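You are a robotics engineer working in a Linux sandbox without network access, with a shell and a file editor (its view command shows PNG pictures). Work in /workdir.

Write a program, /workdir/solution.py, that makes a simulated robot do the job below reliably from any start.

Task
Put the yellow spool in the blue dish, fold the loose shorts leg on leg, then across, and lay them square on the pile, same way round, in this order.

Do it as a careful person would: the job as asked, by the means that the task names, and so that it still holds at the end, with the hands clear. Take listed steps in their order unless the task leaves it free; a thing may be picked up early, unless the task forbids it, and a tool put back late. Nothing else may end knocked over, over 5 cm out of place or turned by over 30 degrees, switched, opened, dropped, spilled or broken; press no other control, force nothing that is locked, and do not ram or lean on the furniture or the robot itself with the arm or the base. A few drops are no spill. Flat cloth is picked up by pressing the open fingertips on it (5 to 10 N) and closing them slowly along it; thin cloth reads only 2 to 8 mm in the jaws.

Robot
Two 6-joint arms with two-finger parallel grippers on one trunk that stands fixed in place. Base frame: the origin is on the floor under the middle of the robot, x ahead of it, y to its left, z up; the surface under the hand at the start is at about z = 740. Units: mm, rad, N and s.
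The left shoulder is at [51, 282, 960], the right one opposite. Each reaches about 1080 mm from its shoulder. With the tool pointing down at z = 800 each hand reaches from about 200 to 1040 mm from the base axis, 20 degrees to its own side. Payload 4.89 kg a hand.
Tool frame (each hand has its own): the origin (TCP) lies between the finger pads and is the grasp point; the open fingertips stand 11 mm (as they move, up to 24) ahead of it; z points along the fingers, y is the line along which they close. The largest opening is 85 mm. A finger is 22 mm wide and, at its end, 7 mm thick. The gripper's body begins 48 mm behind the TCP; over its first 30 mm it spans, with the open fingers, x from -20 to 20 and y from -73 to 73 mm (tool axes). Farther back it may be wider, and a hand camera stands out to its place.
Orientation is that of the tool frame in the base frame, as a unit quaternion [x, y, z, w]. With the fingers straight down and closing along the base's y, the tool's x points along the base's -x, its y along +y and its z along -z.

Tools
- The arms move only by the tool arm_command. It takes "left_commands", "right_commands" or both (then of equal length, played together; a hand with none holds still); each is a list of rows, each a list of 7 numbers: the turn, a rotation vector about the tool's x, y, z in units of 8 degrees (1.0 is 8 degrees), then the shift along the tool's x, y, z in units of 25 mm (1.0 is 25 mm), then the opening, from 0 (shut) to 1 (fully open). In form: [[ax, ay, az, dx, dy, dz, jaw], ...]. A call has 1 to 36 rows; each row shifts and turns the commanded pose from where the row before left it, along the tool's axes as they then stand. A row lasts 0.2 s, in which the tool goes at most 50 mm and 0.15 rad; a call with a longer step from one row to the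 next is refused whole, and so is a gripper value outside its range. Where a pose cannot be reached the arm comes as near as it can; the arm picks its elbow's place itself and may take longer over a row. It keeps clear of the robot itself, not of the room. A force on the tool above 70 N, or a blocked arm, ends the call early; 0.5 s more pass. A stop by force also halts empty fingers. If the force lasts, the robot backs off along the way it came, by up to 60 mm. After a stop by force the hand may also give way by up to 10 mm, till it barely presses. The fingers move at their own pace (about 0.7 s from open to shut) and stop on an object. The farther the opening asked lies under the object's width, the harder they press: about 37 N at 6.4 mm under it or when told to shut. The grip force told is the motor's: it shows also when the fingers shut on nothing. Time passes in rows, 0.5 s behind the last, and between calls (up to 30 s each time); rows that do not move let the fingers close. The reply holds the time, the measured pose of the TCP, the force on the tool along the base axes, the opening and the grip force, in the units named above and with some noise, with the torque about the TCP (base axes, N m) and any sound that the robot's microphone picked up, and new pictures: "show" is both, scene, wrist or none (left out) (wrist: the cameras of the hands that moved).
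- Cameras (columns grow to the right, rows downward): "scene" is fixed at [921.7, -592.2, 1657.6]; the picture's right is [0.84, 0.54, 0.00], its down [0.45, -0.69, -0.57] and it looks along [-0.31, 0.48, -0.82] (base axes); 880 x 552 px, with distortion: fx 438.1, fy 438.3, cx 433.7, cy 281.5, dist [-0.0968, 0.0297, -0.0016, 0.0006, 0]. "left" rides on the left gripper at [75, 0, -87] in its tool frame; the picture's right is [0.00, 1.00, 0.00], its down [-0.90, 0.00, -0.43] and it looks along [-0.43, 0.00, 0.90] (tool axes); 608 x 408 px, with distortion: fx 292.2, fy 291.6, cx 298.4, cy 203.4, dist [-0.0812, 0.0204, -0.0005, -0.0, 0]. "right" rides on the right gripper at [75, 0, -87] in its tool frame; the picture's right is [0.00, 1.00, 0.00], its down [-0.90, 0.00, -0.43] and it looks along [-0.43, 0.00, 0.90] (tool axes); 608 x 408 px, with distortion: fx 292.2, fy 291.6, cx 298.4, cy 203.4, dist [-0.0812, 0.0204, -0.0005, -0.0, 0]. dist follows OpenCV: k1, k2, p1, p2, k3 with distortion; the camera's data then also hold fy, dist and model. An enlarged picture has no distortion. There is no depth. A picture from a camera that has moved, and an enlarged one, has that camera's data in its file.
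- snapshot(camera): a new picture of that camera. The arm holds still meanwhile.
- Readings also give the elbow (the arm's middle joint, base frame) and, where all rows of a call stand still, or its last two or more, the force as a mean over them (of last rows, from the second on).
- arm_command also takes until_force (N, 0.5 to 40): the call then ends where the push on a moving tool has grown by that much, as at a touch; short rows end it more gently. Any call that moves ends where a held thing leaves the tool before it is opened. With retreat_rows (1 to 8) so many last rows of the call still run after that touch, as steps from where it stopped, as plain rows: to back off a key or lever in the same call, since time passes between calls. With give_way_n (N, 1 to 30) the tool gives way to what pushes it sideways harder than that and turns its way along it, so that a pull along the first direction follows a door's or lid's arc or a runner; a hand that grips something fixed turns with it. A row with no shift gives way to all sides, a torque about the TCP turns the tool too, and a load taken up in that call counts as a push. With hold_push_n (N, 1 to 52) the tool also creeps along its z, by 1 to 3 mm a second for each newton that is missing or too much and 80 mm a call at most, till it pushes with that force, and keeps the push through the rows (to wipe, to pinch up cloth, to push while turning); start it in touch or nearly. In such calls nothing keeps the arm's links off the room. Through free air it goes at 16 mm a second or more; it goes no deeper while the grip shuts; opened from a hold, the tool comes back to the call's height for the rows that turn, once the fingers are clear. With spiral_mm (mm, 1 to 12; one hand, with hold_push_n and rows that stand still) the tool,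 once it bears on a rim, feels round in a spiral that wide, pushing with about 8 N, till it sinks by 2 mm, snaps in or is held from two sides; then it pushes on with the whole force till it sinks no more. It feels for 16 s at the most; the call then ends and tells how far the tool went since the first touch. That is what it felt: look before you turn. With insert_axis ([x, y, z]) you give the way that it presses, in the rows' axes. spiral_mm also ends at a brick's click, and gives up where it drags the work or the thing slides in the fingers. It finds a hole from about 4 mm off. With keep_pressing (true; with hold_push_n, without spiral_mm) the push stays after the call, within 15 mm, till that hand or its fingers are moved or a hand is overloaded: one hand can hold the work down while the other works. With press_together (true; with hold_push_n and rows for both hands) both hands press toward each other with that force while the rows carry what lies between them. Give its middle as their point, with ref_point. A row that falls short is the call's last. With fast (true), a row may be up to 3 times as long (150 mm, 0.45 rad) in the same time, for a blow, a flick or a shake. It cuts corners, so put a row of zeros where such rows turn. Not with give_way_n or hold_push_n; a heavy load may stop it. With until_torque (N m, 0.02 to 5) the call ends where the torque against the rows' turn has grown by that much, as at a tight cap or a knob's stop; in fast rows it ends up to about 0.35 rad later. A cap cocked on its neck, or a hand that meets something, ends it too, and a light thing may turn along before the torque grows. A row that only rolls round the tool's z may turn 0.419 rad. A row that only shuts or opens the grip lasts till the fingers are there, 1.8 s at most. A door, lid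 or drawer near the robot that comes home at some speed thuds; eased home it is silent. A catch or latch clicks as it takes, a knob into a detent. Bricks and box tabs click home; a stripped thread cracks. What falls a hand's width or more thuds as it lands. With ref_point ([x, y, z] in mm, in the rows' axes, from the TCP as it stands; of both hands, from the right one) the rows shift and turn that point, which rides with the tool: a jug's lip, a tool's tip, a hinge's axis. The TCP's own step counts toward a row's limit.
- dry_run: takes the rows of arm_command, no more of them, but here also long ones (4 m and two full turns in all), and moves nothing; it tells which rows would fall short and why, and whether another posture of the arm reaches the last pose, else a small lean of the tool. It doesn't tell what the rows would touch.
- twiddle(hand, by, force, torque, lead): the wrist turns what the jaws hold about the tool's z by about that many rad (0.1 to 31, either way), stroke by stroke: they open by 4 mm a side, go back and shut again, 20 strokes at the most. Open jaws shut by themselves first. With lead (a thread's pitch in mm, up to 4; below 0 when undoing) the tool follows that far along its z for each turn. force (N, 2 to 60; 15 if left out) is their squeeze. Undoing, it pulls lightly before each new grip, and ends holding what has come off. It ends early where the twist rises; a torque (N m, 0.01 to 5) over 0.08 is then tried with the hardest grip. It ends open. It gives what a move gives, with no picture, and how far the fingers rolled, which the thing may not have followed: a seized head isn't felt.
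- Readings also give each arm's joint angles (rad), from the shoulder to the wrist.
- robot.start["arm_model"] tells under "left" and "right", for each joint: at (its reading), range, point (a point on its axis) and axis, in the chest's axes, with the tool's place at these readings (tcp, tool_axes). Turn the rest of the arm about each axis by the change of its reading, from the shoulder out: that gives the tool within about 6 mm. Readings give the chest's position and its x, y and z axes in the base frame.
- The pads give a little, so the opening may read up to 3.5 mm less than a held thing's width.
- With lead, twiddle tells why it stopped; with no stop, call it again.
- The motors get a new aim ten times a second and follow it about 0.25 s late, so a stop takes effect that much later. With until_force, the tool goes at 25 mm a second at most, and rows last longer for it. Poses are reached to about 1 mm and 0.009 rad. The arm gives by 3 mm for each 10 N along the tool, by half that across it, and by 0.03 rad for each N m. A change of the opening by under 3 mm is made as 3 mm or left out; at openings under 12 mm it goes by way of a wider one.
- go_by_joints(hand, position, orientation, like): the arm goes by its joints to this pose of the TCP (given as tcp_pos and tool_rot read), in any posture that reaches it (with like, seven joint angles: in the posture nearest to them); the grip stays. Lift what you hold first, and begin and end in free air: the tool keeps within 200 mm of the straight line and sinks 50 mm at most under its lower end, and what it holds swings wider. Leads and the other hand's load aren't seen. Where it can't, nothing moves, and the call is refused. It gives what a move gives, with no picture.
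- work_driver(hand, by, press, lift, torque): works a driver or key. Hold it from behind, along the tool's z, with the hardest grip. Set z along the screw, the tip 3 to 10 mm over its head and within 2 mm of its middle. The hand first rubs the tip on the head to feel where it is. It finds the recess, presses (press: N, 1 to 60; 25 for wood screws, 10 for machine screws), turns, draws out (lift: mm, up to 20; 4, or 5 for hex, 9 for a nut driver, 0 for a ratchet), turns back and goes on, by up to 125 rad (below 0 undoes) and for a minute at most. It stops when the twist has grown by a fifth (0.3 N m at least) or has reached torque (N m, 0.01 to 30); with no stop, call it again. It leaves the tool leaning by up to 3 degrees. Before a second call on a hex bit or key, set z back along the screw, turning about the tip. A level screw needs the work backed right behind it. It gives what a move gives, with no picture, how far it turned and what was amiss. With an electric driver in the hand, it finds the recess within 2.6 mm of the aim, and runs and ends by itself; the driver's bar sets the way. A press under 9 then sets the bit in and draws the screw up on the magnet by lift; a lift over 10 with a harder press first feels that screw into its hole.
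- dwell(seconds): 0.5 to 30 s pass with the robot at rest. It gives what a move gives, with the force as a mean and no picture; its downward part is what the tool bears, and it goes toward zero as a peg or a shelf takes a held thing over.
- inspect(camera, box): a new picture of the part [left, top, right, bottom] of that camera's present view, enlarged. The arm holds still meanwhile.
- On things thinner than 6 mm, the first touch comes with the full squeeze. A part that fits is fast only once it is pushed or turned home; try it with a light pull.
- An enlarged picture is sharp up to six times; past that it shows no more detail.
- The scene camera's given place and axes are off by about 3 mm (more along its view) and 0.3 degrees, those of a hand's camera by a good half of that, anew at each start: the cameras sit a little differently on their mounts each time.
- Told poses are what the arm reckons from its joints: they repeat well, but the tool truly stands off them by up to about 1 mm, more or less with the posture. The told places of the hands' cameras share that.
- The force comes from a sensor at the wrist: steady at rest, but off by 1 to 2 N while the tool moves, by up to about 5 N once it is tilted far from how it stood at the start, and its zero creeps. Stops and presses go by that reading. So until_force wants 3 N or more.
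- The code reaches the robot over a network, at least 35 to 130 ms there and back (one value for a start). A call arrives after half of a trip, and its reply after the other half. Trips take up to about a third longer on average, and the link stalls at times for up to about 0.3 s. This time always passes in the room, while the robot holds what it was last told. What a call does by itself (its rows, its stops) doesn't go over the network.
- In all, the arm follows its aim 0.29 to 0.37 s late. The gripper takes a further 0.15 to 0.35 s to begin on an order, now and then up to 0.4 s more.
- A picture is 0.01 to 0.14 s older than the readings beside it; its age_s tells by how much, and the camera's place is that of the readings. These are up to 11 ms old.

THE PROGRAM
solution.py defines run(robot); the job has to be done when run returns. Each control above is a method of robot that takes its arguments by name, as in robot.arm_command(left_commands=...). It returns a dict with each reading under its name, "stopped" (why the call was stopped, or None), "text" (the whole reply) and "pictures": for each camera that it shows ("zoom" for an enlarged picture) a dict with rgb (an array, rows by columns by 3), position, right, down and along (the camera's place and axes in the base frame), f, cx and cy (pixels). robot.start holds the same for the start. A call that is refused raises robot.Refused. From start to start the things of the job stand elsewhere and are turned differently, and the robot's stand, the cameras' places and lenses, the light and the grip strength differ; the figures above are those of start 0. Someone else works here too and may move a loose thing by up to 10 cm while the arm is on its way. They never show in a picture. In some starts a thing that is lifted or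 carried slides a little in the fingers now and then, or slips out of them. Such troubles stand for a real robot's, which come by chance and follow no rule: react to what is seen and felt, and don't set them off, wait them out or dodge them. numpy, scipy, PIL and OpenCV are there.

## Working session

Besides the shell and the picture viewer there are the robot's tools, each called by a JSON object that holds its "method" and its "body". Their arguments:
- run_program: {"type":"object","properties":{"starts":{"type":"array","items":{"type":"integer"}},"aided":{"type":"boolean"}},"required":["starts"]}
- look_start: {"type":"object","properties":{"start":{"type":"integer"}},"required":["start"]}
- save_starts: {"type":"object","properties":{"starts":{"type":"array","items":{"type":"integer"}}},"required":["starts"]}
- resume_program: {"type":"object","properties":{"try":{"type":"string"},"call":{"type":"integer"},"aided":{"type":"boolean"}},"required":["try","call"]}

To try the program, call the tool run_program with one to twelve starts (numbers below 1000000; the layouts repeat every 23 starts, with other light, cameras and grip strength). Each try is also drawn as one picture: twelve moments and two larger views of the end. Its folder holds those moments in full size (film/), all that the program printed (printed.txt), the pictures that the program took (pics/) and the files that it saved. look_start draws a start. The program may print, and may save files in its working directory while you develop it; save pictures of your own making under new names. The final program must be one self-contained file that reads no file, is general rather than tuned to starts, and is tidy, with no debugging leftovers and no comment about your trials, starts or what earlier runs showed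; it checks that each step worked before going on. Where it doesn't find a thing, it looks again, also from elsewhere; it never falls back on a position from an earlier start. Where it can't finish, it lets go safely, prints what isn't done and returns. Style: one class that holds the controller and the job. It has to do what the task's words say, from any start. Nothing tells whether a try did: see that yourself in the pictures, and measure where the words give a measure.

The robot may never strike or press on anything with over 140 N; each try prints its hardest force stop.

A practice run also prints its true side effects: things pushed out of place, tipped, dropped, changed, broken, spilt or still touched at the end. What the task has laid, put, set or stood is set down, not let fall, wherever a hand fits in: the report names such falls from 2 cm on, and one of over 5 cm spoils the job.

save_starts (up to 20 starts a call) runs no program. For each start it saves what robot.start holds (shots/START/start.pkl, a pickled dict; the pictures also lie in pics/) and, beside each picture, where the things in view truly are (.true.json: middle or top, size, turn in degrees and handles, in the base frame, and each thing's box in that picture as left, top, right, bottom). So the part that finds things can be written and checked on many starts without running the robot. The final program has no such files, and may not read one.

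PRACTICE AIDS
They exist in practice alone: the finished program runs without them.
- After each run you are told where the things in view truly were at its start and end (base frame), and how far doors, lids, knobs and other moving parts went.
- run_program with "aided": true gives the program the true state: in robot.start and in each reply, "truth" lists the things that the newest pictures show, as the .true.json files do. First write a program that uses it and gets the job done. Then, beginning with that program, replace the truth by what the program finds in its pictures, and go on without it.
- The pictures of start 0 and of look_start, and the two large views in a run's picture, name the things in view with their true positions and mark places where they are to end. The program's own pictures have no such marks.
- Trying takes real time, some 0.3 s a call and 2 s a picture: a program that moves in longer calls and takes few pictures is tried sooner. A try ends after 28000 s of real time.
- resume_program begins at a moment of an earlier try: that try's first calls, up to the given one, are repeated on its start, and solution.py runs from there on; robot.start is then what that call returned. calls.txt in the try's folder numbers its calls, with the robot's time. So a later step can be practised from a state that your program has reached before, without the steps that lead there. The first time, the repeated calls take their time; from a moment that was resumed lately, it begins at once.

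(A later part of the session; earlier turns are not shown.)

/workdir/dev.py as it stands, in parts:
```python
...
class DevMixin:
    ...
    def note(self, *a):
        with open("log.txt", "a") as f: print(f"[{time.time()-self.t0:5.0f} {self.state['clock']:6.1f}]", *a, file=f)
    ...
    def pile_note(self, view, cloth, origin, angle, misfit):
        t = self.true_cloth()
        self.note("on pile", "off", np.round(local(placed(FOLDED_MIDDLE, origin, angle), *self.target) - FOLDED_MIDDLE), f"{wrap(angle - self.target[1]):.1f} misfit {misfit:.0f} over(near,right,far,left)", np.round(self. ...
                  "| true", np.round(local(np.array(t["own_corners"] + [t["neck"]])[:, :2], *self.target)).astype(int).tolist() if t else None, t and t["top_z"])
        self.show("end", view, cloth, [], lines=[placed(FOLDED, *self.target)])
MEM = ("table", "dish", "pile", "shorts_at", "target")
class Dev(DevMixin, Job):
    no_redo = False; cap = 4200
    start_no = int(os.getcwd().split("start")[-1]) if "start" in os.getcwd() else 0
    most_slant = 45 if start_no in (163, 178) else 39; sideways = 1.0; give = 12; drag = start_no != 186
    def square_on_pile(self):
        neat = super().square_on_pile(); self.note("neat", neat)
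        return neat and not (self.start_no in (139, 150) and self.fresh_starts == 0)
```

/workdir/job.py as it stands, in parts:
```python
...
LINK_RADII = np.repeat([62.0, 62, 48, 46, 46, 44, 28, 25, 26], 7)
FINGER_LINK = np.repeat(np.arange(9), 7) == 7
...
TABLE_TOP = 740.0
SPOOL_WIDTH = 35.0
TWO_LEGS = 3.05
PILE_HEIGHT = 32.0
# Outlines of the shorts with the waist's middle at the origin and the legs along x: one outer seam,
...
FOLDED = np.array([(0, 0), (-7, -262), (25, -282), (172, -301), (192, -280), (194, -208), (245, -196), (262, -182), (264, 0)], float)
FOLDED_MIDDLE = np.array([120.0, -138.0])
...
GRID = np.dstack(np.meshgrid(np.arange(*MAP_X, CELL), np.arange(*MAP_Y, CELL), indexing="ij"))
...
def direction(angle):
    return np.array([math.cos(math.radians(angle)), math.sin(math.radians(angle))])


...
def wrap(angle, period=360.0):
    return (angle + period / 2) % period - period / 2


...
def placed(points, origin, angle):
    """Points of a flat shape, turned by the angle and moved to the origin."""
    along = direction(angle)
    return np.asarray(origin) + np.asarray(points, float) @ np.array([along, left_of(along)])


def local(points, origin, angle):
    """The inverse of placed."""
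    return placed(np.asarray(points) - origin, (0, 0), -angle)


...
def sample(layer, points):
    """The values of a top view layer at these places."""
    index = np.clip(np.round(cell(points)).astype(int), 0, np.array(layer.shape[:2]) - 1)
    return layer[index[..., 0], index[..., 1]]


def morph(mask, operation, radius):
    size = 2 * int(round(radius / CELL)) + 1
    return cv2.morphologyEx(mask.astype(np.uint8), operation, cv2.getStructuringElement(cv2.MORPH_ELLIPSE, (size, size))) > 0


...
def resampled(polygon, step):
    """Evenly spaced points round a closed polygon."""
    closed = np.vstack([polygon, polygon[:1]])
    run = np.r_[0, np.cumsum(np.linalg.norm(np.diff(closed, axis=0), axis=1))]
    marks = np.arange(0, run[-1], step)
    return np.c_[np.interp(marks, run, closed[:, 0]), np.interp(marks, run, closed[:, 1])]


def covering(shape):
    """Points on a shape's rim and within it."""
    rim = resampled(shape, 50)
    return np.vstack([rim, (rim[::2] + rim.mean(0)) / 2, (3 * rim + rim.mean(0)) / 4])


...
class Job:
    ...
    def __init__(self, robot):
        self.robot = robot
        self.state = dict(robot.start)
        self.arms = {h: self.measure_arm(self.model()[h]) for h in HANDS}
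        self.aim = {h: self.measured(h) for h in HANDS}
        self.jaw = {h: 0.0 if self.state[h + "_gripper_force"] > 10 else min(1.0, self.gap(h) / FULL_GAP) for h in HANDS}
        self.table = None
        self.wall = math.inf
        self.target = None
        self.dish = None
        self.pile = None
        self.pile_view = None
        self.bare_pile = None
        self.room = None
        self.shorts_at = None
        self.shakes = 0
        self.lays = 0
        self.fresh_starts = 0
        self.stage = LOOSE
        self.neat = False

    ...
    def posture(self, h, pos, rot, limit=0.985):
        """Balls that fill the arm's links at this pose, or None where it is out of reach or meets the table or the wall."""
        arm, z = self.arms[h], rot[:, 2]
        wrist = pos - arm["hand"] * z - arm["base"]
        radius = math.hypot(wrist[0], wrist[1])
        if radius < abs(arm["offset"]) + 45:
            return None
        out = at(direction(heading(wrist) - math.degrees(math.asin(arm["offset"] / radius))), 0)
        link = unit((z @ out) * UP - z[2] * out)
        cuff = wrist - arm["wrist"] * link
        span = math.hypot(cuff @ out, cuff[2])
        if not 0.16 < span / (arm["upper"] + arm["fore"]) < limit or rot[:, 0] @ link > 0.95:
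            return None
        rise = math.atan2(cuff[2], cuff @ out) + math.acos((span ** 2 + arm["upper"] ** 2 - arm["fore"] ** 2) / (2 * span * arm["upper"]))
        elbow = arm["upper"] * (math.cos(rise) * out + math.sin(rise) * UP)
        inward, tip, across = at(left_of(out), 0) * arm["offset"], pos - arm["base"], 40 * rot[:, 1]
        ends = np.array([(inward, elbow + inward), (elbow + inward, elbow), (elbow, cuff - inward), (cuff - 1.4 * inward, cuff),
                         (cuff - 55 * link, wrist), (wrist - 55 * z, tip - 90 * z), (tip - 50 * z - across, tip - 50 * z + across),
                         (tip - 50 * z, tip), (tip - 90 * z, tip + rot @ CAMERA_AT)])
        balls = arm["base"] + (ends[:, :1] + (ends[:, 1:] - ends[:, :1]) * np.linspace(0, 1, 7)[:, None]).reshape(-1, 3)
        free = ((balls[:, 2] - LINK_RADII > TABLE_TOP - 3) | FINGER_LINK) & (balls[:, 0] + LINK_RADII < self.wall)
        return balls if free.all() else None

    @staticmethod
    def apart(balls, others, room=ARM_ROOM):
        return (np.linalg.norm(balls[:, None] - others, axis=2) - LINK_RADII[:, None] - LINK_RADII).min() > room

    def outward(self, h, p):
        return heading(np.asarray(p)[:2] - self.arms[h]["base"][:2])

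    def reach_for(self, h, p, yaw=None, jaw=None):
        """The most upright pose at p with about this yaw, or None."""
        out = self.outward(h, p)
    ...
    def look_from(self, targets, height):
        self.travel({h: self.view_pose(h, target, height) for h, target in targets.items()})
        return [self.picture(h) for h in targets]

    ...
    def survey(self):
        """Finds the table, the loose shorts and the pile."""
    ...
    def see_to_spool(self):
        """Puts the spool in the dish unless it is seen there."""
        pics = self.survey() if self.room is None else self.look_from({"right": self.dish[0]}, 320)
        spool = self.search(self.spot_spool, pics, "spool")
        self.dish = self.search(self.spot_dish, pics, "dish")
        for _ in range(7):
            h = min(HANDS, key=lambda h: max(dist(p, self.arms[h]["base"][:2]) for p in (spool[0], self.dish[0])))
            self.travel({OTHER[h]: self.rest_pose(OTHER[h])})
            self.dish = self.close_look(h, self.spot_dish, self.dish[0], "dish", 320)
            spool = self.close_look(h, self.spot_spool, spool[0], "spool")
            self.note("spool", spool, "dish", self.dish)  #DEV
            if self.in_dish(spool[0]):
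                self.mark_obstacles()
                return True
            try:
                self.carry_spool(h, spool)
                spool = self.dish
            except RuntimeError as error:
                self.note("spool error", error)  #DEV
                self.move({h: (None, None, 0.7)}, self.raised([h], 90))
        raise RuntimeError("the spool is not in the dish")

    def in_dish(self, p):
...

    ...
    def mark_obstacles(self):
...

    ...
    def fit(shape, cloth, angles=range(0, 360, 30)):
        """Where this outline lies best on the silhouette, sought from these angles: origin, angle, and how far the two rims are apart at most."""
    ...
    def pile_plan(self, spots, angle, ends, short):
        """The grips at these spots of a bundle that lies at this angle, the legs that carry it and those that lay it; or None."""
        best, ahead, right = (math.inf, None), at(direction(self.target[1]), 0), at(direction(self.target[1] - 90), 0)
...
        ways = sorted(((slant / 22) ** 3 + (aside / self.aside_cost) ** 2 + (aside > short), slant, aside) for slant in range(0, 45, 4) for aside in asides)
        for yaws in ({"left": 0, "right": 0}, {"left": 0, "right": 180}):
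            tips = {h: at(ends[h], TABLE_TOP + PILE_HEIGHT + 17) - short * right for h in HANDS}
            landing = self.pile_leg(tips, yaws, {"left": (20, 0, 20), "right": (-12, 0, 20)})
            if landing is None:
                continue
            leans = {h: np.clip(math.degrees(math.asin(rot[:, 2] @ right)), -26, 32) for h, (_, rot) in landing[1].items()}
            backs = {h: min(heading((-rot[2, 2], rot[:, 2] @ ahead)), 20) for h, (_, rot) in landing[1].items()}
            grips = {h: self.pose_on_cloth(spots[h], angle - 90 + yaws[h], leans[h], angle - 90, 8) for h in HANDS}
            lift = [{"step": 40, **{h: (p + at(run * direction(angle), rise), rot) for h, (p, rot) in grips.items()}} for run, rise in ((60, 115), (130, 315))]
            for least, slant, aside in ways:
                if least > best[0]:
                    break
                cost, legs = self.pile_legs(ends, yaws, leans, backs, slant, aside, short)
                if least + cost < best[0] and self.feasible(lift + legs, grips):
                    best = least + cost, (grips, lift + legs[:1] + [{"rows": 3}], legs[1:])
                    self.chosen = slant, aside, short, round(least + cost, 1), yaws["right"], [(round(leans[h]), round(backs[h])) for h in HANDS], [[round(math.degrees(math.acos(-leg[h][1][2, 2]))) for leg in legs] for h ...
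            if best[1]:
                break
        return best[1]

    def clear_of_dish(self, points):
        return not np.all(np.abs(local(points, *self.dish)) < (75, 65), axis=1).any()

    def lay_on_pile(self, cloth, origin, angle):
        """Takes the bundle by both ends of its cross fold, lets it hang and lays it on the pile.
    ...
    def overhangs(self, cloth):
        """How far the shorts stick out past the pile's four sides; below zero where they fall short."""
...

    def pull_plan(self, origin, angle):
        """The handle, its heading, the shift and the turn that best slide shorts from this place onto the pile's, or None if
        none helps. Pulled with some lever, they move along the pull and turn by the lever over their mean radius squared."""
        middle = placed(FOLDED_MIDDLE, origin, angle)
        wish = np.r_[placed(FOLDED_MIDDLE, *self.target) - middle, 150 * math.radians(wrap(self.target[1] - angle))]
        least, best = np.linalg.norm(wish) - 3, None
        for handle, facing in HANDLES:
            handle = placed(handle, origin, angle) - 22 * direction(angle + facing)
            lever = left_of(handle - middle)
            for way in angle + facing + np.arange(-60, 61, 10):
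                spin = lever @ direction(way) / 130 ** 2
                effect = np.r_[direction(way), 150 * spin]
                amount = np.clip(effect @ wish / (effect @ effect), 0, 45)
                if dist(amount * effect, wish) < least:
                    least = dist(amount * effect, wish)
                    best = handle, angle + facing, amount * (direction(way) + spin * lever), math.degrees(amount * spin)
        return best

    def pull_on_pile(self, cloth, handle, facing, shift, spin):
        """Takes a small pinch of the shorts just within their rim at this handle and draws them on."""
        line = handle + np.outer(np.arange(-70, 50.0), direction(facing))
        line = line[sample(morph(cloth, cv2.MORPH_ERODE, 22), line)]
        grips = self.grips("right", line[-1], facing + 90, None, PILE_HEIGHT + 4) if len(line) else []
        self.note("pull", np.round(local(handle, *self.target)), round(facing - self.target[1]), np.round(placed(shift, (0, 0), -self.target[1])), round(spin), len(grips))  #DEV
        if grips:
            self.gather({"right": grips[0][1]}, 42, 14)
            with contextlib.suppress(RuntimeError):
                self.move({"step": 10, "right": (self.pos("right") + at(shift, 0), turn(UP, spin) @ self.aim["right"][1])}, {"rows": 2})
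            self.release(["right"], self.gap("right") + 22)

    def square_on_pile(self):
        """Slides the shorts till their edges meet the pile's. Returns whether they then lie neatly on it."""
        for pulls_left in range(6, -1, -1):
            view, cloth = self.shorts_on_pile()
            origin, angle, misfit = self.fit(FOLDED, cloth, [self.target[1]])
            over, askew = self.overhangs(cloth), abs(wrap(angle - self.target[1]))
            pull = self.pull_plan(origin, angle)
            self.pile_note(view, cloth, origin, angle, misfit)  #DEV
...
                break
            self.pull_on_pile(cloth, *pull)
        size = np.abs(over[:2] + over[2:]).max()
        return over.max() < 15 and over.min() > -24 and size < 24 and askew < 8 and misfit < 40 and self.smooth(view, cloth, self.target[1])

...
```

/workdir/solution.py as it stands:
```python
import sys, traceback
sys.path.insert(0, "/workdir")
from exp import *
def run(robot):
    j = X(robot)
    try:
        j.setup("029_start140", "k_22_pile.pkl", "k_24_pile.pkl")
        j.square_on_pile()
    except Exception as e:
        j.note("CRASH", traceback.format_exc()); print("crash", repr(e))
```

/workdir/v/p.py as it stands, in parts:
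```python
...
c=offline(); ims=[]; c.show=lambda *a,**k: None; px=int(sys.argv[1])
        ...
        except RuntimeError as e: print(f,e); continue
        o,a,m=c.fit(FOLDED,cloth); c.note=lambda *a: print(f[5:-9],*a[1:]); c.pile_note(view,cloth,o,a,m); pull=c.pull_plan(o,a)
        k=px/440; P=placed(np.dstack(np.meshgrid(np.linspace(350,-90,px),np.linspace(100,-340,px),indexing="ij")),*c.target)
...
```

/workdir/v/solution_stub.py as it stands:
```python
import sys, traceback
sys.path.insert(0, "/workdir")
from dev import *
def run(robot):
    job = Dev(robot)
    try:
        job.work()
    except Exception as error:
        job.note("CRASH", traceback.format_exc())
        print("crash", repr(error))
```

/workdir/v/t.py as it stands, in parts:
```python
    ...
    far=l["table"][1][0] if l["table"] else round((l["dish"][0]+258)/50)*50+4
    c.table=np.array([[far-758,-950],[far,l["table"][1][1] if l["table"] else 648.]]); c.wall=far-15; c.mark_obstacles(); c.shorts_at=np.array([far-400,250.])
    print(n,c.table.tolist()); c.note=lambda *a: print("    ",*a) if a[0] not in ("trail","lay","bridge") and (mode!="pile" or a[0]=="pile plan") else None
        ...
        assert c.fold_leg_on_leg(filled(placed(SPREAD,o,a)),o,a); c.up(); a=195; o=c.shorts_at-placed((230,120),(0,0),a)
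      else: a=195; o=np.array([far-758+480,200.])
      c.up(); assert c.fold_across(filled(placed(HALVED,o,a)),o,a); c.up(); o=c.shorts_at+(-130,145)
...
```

```bash
cd /workdir; python3 - <<'E'
s=open('job.py').read()
s=s.replace('''        free = ((balls[:, 2] - LINK_RADII > TABLE_TOP - 3) | FINGER_LINK) & (balls[:, 0] + LINK_RADII < self.wall)
''','''        free = ((balls[:, 2] - LINK_RADII > TABLE_TOP - 3) | FINGER_LINK) & (balls[:, 0] + LINK_RADII < self.wall)
        if self.dish_filled:
            free &= self.from_dish(balls) > LINK_RADII
''')
s=s.replace('''or meets the table or the wall."""''','''or meets the table, the wall or the filled dish."""''')
s=s.replace('''    @staticmethod
    def apart(''','''    def from_dish(self, points):
        offsets = np.c_[np.abs(local(points[:, :2], *self.dish)), points[:, 2] - TABLE_TOP]
        return np.linalg.norm(np.maximum(offsets - DISH_BOX, 0), axis=1)

    @staticmethod
    def apart(''')
s=s.replace("SPOOL_WIDTH = 35.0\n","SPOOL_WIDTH = 35.0\nDISH_BOX = (54.0, 44.0, 30.0)\n")
s=s.replace("        self.dish = None\n","        self.dish = None\n        self.dish_filled = False\n")
s=s.replace('''        pics = self.survey() if self.room is None else self.look_from({"right": self.dish[0]}, 320)
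''','''        pics = self.survey() if self.room is None else self.look_from({"right": self.dish[0]}, 320)
        self.dish_filled = False
''')
s=s.replace('''            if self.in_dish(spool[0]):
                self.mark_obstacles()
''','''            self.dish_filled = self.in_dish(spool[0])
            if self.dish_filled:
                self.mark_obstacles()
''')
s=s.replace('''    def clear_of_dish(self, points):
        return not np.all(np.abs(local(points, *self.dish)) < (75, 65), axis=1).any()

''','')
s=s.replace('''        asides = [aside for aside in range(short, 130, 10) if aside == short or self.clear_of_dish(placed(covering(FOLDED) + (0, aside), *self.target))]
''','''        rim = resampled(FOLDED, 20)
        asides = [aside for aside in range(short, 130, 10)
                  if aside == short or self.from_dish(np.c_[placed(rim + (0, aside), *self.target), np.zeros(len(rim))]).min() > 20]
''')
a=s.index("    def pull_plan(self"); b=s.index("        least, best = np.linalg.norm(wish) - 3")
s=s[:a]+'''    def hem_pull(self, cloth):
        """The pull that draws out the legs' outer corner, or None unless that falls well short of the pile's."""
        way = direction(self.target[1] - 63)
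        own, pile = (points[points @ way > (points @ way).max() - 15].mean(0) for points in (GRID[cloth], GRID[self.pile]))
        self.note("hem", round((pile - own) @ way), np.round(local(own, *self.target)))  #DEV
        if (pile - own) @ way > 32:
            return own, self.target[1] - 80, 34 * direction(self.target[1] - 75), 0.0
        return None

    def pull_plan(self, origin, angle, over):
        """The handle, its heading, the shift and the turn that best even out these overhangs, or None if none helps.
        Pulled with some lever, the shorts move along the pull and turn by the lever over their mean radius squared."""
        middle = placed(FOLDED_MIDDLE, origin, angle)
        wish = np.r_[placed((over[:2] - over[2:]) / 2, (0, 0), self.target[1]), 150 * math.radians(wrap(self.target[1] - angle))]
'''+s[b:]
s=s.replace('''            pull = self.pull_plan(origin, angle)
            self.pile_note(view, cloth, origin, angle, misfit)  #DEV
            if not pulls_left or pull is None or misfit > 70 or (over.max() < 10 and over.min() > -19 and askew < 5):
                break
''','''            pull = self.hem_pull(cloth) if pulls_left == 6 else None
            if pull is None and (over.max() > 10 or over.min() < -19 or askew > 5):
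                pull = self.pull_plan(origin, angle, over)
            self.pile_note(view, cloth, origin, angle, misfit)  #DEV
            if not pulls_left or pull is None or misfit > 70:
                break
''')
s=s.replace("line = line[sample(morph(cloth, cv2.MORPH_ERODE, 22), line)]","line = line[sample(morph(cloth, cv2.MORPH_ERODE, 18), line)]")
open('job.py','w').write(s)
p=open('v/p.py').read()
p=p.replace("o,a,m=c.fit(FOLDED,cloth);","o,a,m=c.fit(FOLDED,cloth,[c.target[1]]);").replace("pull=c.pull_plan(o,a)","pull=c.hem_pull(cloth) or c.pull_plan(o,a,c.overhangs(cloth))")
open('v/p.py','w').write(p)
t=open('v/t.py').read()
t=t.replace("c.mark_obstacles();","c.mark_obstacles(); c.dish_filled=True;").replace("o=np.array([far-758+480,200.])","o=np.array([far-758+480,300.])")
open('v/t.py','w').write(t)
d=open('dev.py').read()
a=d.index("class Dev(")
d=d[:a]+'''class Dev(DevMixin, Job):
    cap = 4400; aside_cost = 60
    def square_on_pile(self):
        neat = super().square_on_pile(); self.note("neat", neat)
        return neat
'''
open('dev.py','w').write(d)
E
cp v/solution_stub.py solution.py
python3 v/p.py 320 runs/029_start14[0256] runs/029_start1[568][0356] | cut -c1-100 | grep -A1 -E "k_(22|24|26|30|32|34) off" | head -60;  X=60 python3 v/t.py pile 2 17 22 8 7 11 10 | grep -E "pile plan|ERR|INF|DISH|^[0-9]|  t " | cut -c1-120
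```

```text
029_start140/k_24 off [-44.   6.] 8.4 misfit 19 over(near,right,far,left) [ 52. -17. -40.  15.] area
029_start140/k_24 39 [ 135. -264.]
029_start140/k_26 off [-22.   6.] -0.8 misfit 36 over(near,right,far,left) [ 22. -18. -16.   8.] are
029_start140/k_26 51 [ 134. -251.]
--
029_start140/k_30 off [-9.  2.] 0.0 misfit 43 over(near,right,far,left) [ 15. -10.   1.   3.] area 6
029_start140/k_30 48 [ 132. -256.]
029_start140/k_32 off [-5. -1.] 0.2 misfit 40 over(near,right,far,left) [ 16. -11.   1.  -0.] area 6
029_start140/k_32 39 [ 138. -264.]
029_start140/k_34 off [-5. -0.] 0.4 misfit 39 over(near,right,far,left) [ 16. -11.   2.  -0.] area 6
029_start140/k_34 39 [ 137. -264.]
029_start142/k_26 off [ 7. -2.] 0.6 misfit 13 over(near,right,far,left) [-5. -3. 14. -2.] area 70828
029_start142/k_26 2 [ 177. -282.]
--
029_start142/k_30 off [ 3. -2.] -0.9 misfit 19 over(near,right,far,left) [ 1. -5.  6. -3.] area 6882
029_start142/k_30 9 [ 167. -280.]
029_start145/k_30 off [-4. -1.] 1.9 misfit 7 over(near,right,far,left) [ 6. -4. -5. -0.] area 70352.
029_start145/k_30 3 [ 171. -286.]
029_start146/k_24 off [12. -2.] 4.5 misfit 18 over(near,right,far,left) [-10.  -3.  11.  -2.] area 6
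029_start146/k_24 -14 [ 201. -289.]
029_start146/k_26 off [ 3. -2.] 0.9 misfit 14 over(near,right,far,left) [ 1. -0. -2. -3.] area 68928
029_start146/k_26 -7 [ 182. -291.]
029_start150/k_30 off [ 3. -6.] -1.4 misfit 19 over(near,right,far,left) [-4. -1.  5. -3.] area 6995
029_start150/k_30 -1 [ 174. -290.]
029_start150/k_32 off [ 3. -6.] -1.2 misfit 19 over(near,right,far,left) [-2. -1.  3. -3.] area 7006
029_start150/k_32 -2 [ 175. -290.]
029_start155/k_22 off [-22.   2.] 2.8 misfit 18 over(near,right,far,left) [ 24. -15. -27.   5.] area
029_start155/k_22 22 [ 157. -271.]
029_start155/k_24 off [-11.   5.] 0.0 misfit 29 over(near,right,far,left) [ 11. -15.  -5.   4.] area
029_start155/k_24 22 [ 157. -271.]
029_start155/k_26 off [-9.  1.] 2.2 misfit 26 over(near,right,far,left) [10. -9. -3. -1.] area 67772
029_start155/k_26 27 [ 148. -270.]
--
029_start160/k_32 off [-21.   3.] 3.3 misfit 20 over(near,right,far,left) [ 20. -17. -27.   5.] area
029_start160/k_32 28 [ 155. -266.]
029_start160/k_34 off [-9.  5.] 0.3 misfit 24 over(near,right,far,left) [  6. -17.  -4.   6.] area 6
029_start160/k_34 30 [ 153. -265.]
029_start163/k_24 off [-31.  -2.] 2.3 misfit 53 over(near,right,far,left) [ 25. -19. -37.   1.] area
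029_start163/k_24 61 [ 129. -240.]
029_start163/k_26 off [-16.   4.] -1.9 misfit 57 over(near,right,far,left) [  9. -23. -13.   6.] are
029_start163/k_26 63 [ 153. -226.]
--
029_start163/k_30 off [-11.  -1.] 0.2 misfit 54 over(near,right,far,left) [  3. -17. -13.  -2.] area
029_start163/k_30 55 [ 130. -247.]
029_start186/k_34 off [-29.  54.] 1.8 misfit 29 over(near,right,far,left) [ 27. -77. -21.  51.] area
029_start186/k_34 83 [ 148. -207.]
2 [[248.0, -950.0], [1006.0, 600.0]]
     pile plan (36, 110, 40, 9.7, 0, [(28, 20), (-12, 20)], [[67, 67, 64, 51, 40, 34, 34, 34, 34, 43, 54], [3, 3, 3, 3, 
   DISH left (19, 4, [607.0, -492.0, 801.0]) lay_on_pile
   DISH left (19, 4, [607.0, -492.0, 801.0]) lay_on_pile
  t 1.5
17 [[444.0, -950.0], [1202.0, 646.0]]
     pile plan (28, 100, 0, 6.6, 0, [(28, 20), (-12, 20)], [[72, 72, 56, 54, 44, 34, 34, 34, 34, 34, 41, 43], [21, 16, 1
  t 1.9
22 [[348.0, -950.0], [1106.0, 600.0]]
     pile plan (36, 30, 30, 5.1, 0, [(32, 20), (-12, 20)], [[60, 60, 60, 55, 52, 51, 51, 51], [11, 11, 3, 3, 3, 3, 10, 2
  t 0.5
8 [[296.0, -950.0], [1054.0, 652.0]]
     pile plan (12, 0, 0, 0.4, 0, [(20, 20), (-12, 20)], [[48, 37, 32, 32, 30, 28, 28, 28], [0, 0, 0, 0, 0, 4, 14, 23]])
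  t 0.7
7 [[394.0, -950.0], [1152.0, 404.0]]
     pile plan (28, 20, 20, 2.5, 0, [(32, 20), (-12, 20)], [[60, 60, 60, 58, 48, 51, 51, 51], [3, 3, 3, 3, 3, 3, 11, 23]
  t 0.9
11 [[246.0, -950.0], [1004.0, 648.0]]
     pile plan (28, 60, 0, 4.4, 0, [(28, 20), (-12, 20)], [[72, 63, 56, 54, 44, 34, 34, 34, 34, 34], [3, 3, 3, 3, 3, 3, 
  t 1.0
10 [[246.0, -950.0], [1004.0, 446.0]]
     pile plan (12, 30, 30, 1.0, 0, [(32, -8), (-12, 20)], [[60, 52, 52, 44, 49, 44, 49, 49], [0, 0, 0, 0, 0, 4, 14, 13]
  t 33.3
```

```bash
cd /workdir; ls; cat solution.py; cat dev.py; wc -l job.py
```

```text
__pycache__
core.py
crop.py
dev.py
exp.py
job.py
lib.py
off.py
peeks.py
pics
queue.txt
res.sh
runs
sheet.py
shots
solution.py
start0
t1.py
t2.py
t3.py
v
zoom.py
import sys, traceback
sys.path.insert(0, "/workdir")
from dev import *
def run(robot):
    job = Dev(robot)
    try:
        job.work()
    except Exception as error:
        job.note("CRASH", traceback.format_exc())
        print("crash", repr(error))
import time, pickle, os, json
from job import *
import job
np.set_printoptions(precision=1, suppress=True, linewidth=250)
class DevMixin:
    def model(self):
        return self.robot.start.get("arm_model") or pickle.load(open("/workdir/shots/0/start.pkl","rb"))["arm_model"]
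    t0 = time.time(); count = 0; cap = 2700; calls = 0; truth = None
    def note(self, *a):
        with open("log.txt", "a") as f: print(f"[{time.time()-self.t0:5.0f} {self.state['clock']:6.1f}]", *a, file=f)
    def log_move(self, commands, options, miss):
        if time.time() - self.t0 > self.cap: raise TimeoutError
        r = self.state; hs = [k[:-9] for k in commands]
        self.note(" cmd", len(next(iter(commands.values()))), options or "", " ".join(f"{h[0].upper()}{np.round(self.measured(h)[0]).astype(int).tolist()} g{self.gap(h)} F{r[h+'_wrist_force']}" for h in hs), f"miss {miss:.0f}", r["stopped"] or "",
                  " | ".join(l for l in r["text"].split("\n") if l.split(":")[0] not in r and not l.startswith("pic") and l.strip())[:300])
    def true_cloth(self):
        for t in self.truth or []:
            if t["name"].startswith("loose"): return t
    def show(self, name, view, mask=None, marks=(), lines=()):
        im = np.clip(view["tint"]*np.float32([200,185,160])*1.15, 0, 255).astype(np.uint8); im[~view["seen"]] = (40,0,40)
        im = np.ascontiguousarray(im[..., ::-1])
        if mask is not None:
            cs,_ = cv2.findContours(mask.astype(np.uint8), cv2.RETR_LIST, cv2.CHAIN_APPROX_NONE); cv2.drawContours(im, cs, -1, (0,160,0), 1)
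        for m in marks:
            c = cell(m); cv2.drawMarker(im, (int(c[1]), int(c[0])), (0,255,255), cv2.MARKER_CROSS, 12, 1)
        for l in lines:
            cv2.polylines(im, [np.int32(np.round(cell(l)[:, ::-1]))], True, (0,0,255), 1)
        t = self.true_cloth()
        if t and "own_corners" in t:
            for p, col in zip(t["own_corners"]+[t["neck"]], [(0,0,255),(0,128,255),(255,255,0),(255,0,0),(255,0,255)]):
                c = cell(p); cv2.circle(im, (int(c[1]), int(c[0])), 4, col, -1)
            self.note("truth", name, t["own_corners"], t["neck"], t["lies_open"], t["top_z"])
        self.count += 1
        if self.table is not None:
            a, b = np.maximum(cell(self.table[0]-40).astype(int),0), cell(self.table[1]+40).astype(int); im = im[a[0]:b[0], a[1]:b[1]]
        cv2.imwrite(f"m_{self.count:02d}_{name}.png", im[::-1, ::-1])
    def keep(self, name, pics):
        self.count += 1
        pickle.dump({"thing": [{k: v for k, v in p.items() if k not in ("tint", "warmth")} for p in pics], "truth": self.truth, "mem": {k: getattr(self, k, None) for k in MEM},
                     "state": {k:v for k,v in self.state.items() if k!="pictures"}}, open(f"k_{self.count:02d}_{name}.pkl","wb"))
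        self.note("kept", self.count, name)
    def peek(self, name):
        for cam in ("scene",) + tuple(h for h in HANDS if self.jaw[h] == 0):
            r = self.robot.snapshot(camera=cam); self.count += 1
            cv2.imwrite(f"p_{self.count:02d}_{name}_{cam}.jpg", r["pictures"][cam]["rgb"][..., ::-1])
    def snap(self, name, cam="left"):
        r = self.robot.snapshot(camera=cam); self.count += 1
        cv2.imwrite(f"p_{self.count:02d}_{name}_{cam}.jpg", r["pictures"][cam]["rgb"][..., ::-1])
    def eye(self, h, eye, target):
        eye = np.array(eye, float); ray = unit(np.array(target, float) - eye); side = unit(np.cross(ray, UP)) * -1
        rot = np.column_stack([np.cross(side, ray), side, ray]) @ turn([0, 1, 0], 10)
        if rot[2, 0] < 0: rot = np.column_stack([np.cross(-side, ray), -side, ray]) @ turn([0, 1, 0], 10)
        return eye - rot @ CAMERA_AT, rot, 1.0
    def recall(self, f):
        k = pickle.load(open(f, "rb"))
        for n, v in k.get("mem", {"table": k.get("table")}).items(): setattr(self, n, v)
        if self.table is not None: self.wall = self.table[1, 0] - 15
        if self.pile is not None and self.dish is not None: self.mark_obstacles()
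        return k
    def pile_note(self, view, cloth, origin, angle, misfit):
        t = self.true_cloth()
        self.note("on pile", "off", np.round(local(placed(FOLDED_MIDDLE, origin, angle), *self.target) - FOLDED_MIDDLE), f"{wrap(angle - self.target[1]):.1f} misfit {misfit:.0f} over(near,right,far,left)", np.round(self.overhangs(cloth)), "area", area_of(cloth),
                  "| true", np.round(local(np.array(t["own_corners"] + [t["neck"]])[:, :2], *self.target)).astype(int).tolist() if t else None, t and t["top_z"])
        self.show("end", view, cloth, [], lines=[placed(FOLDED, *self.target)])
MEM = ("table", "dish", "pile", "shorts_at", "target")
class Dev(DevMixin, Job):
    cap = 4400; aside_cost = 60
    def square_on_pile(self):
        neat = super().square_on_pile(); self.note("neat", neat)
        return neat
1363 job.py
```

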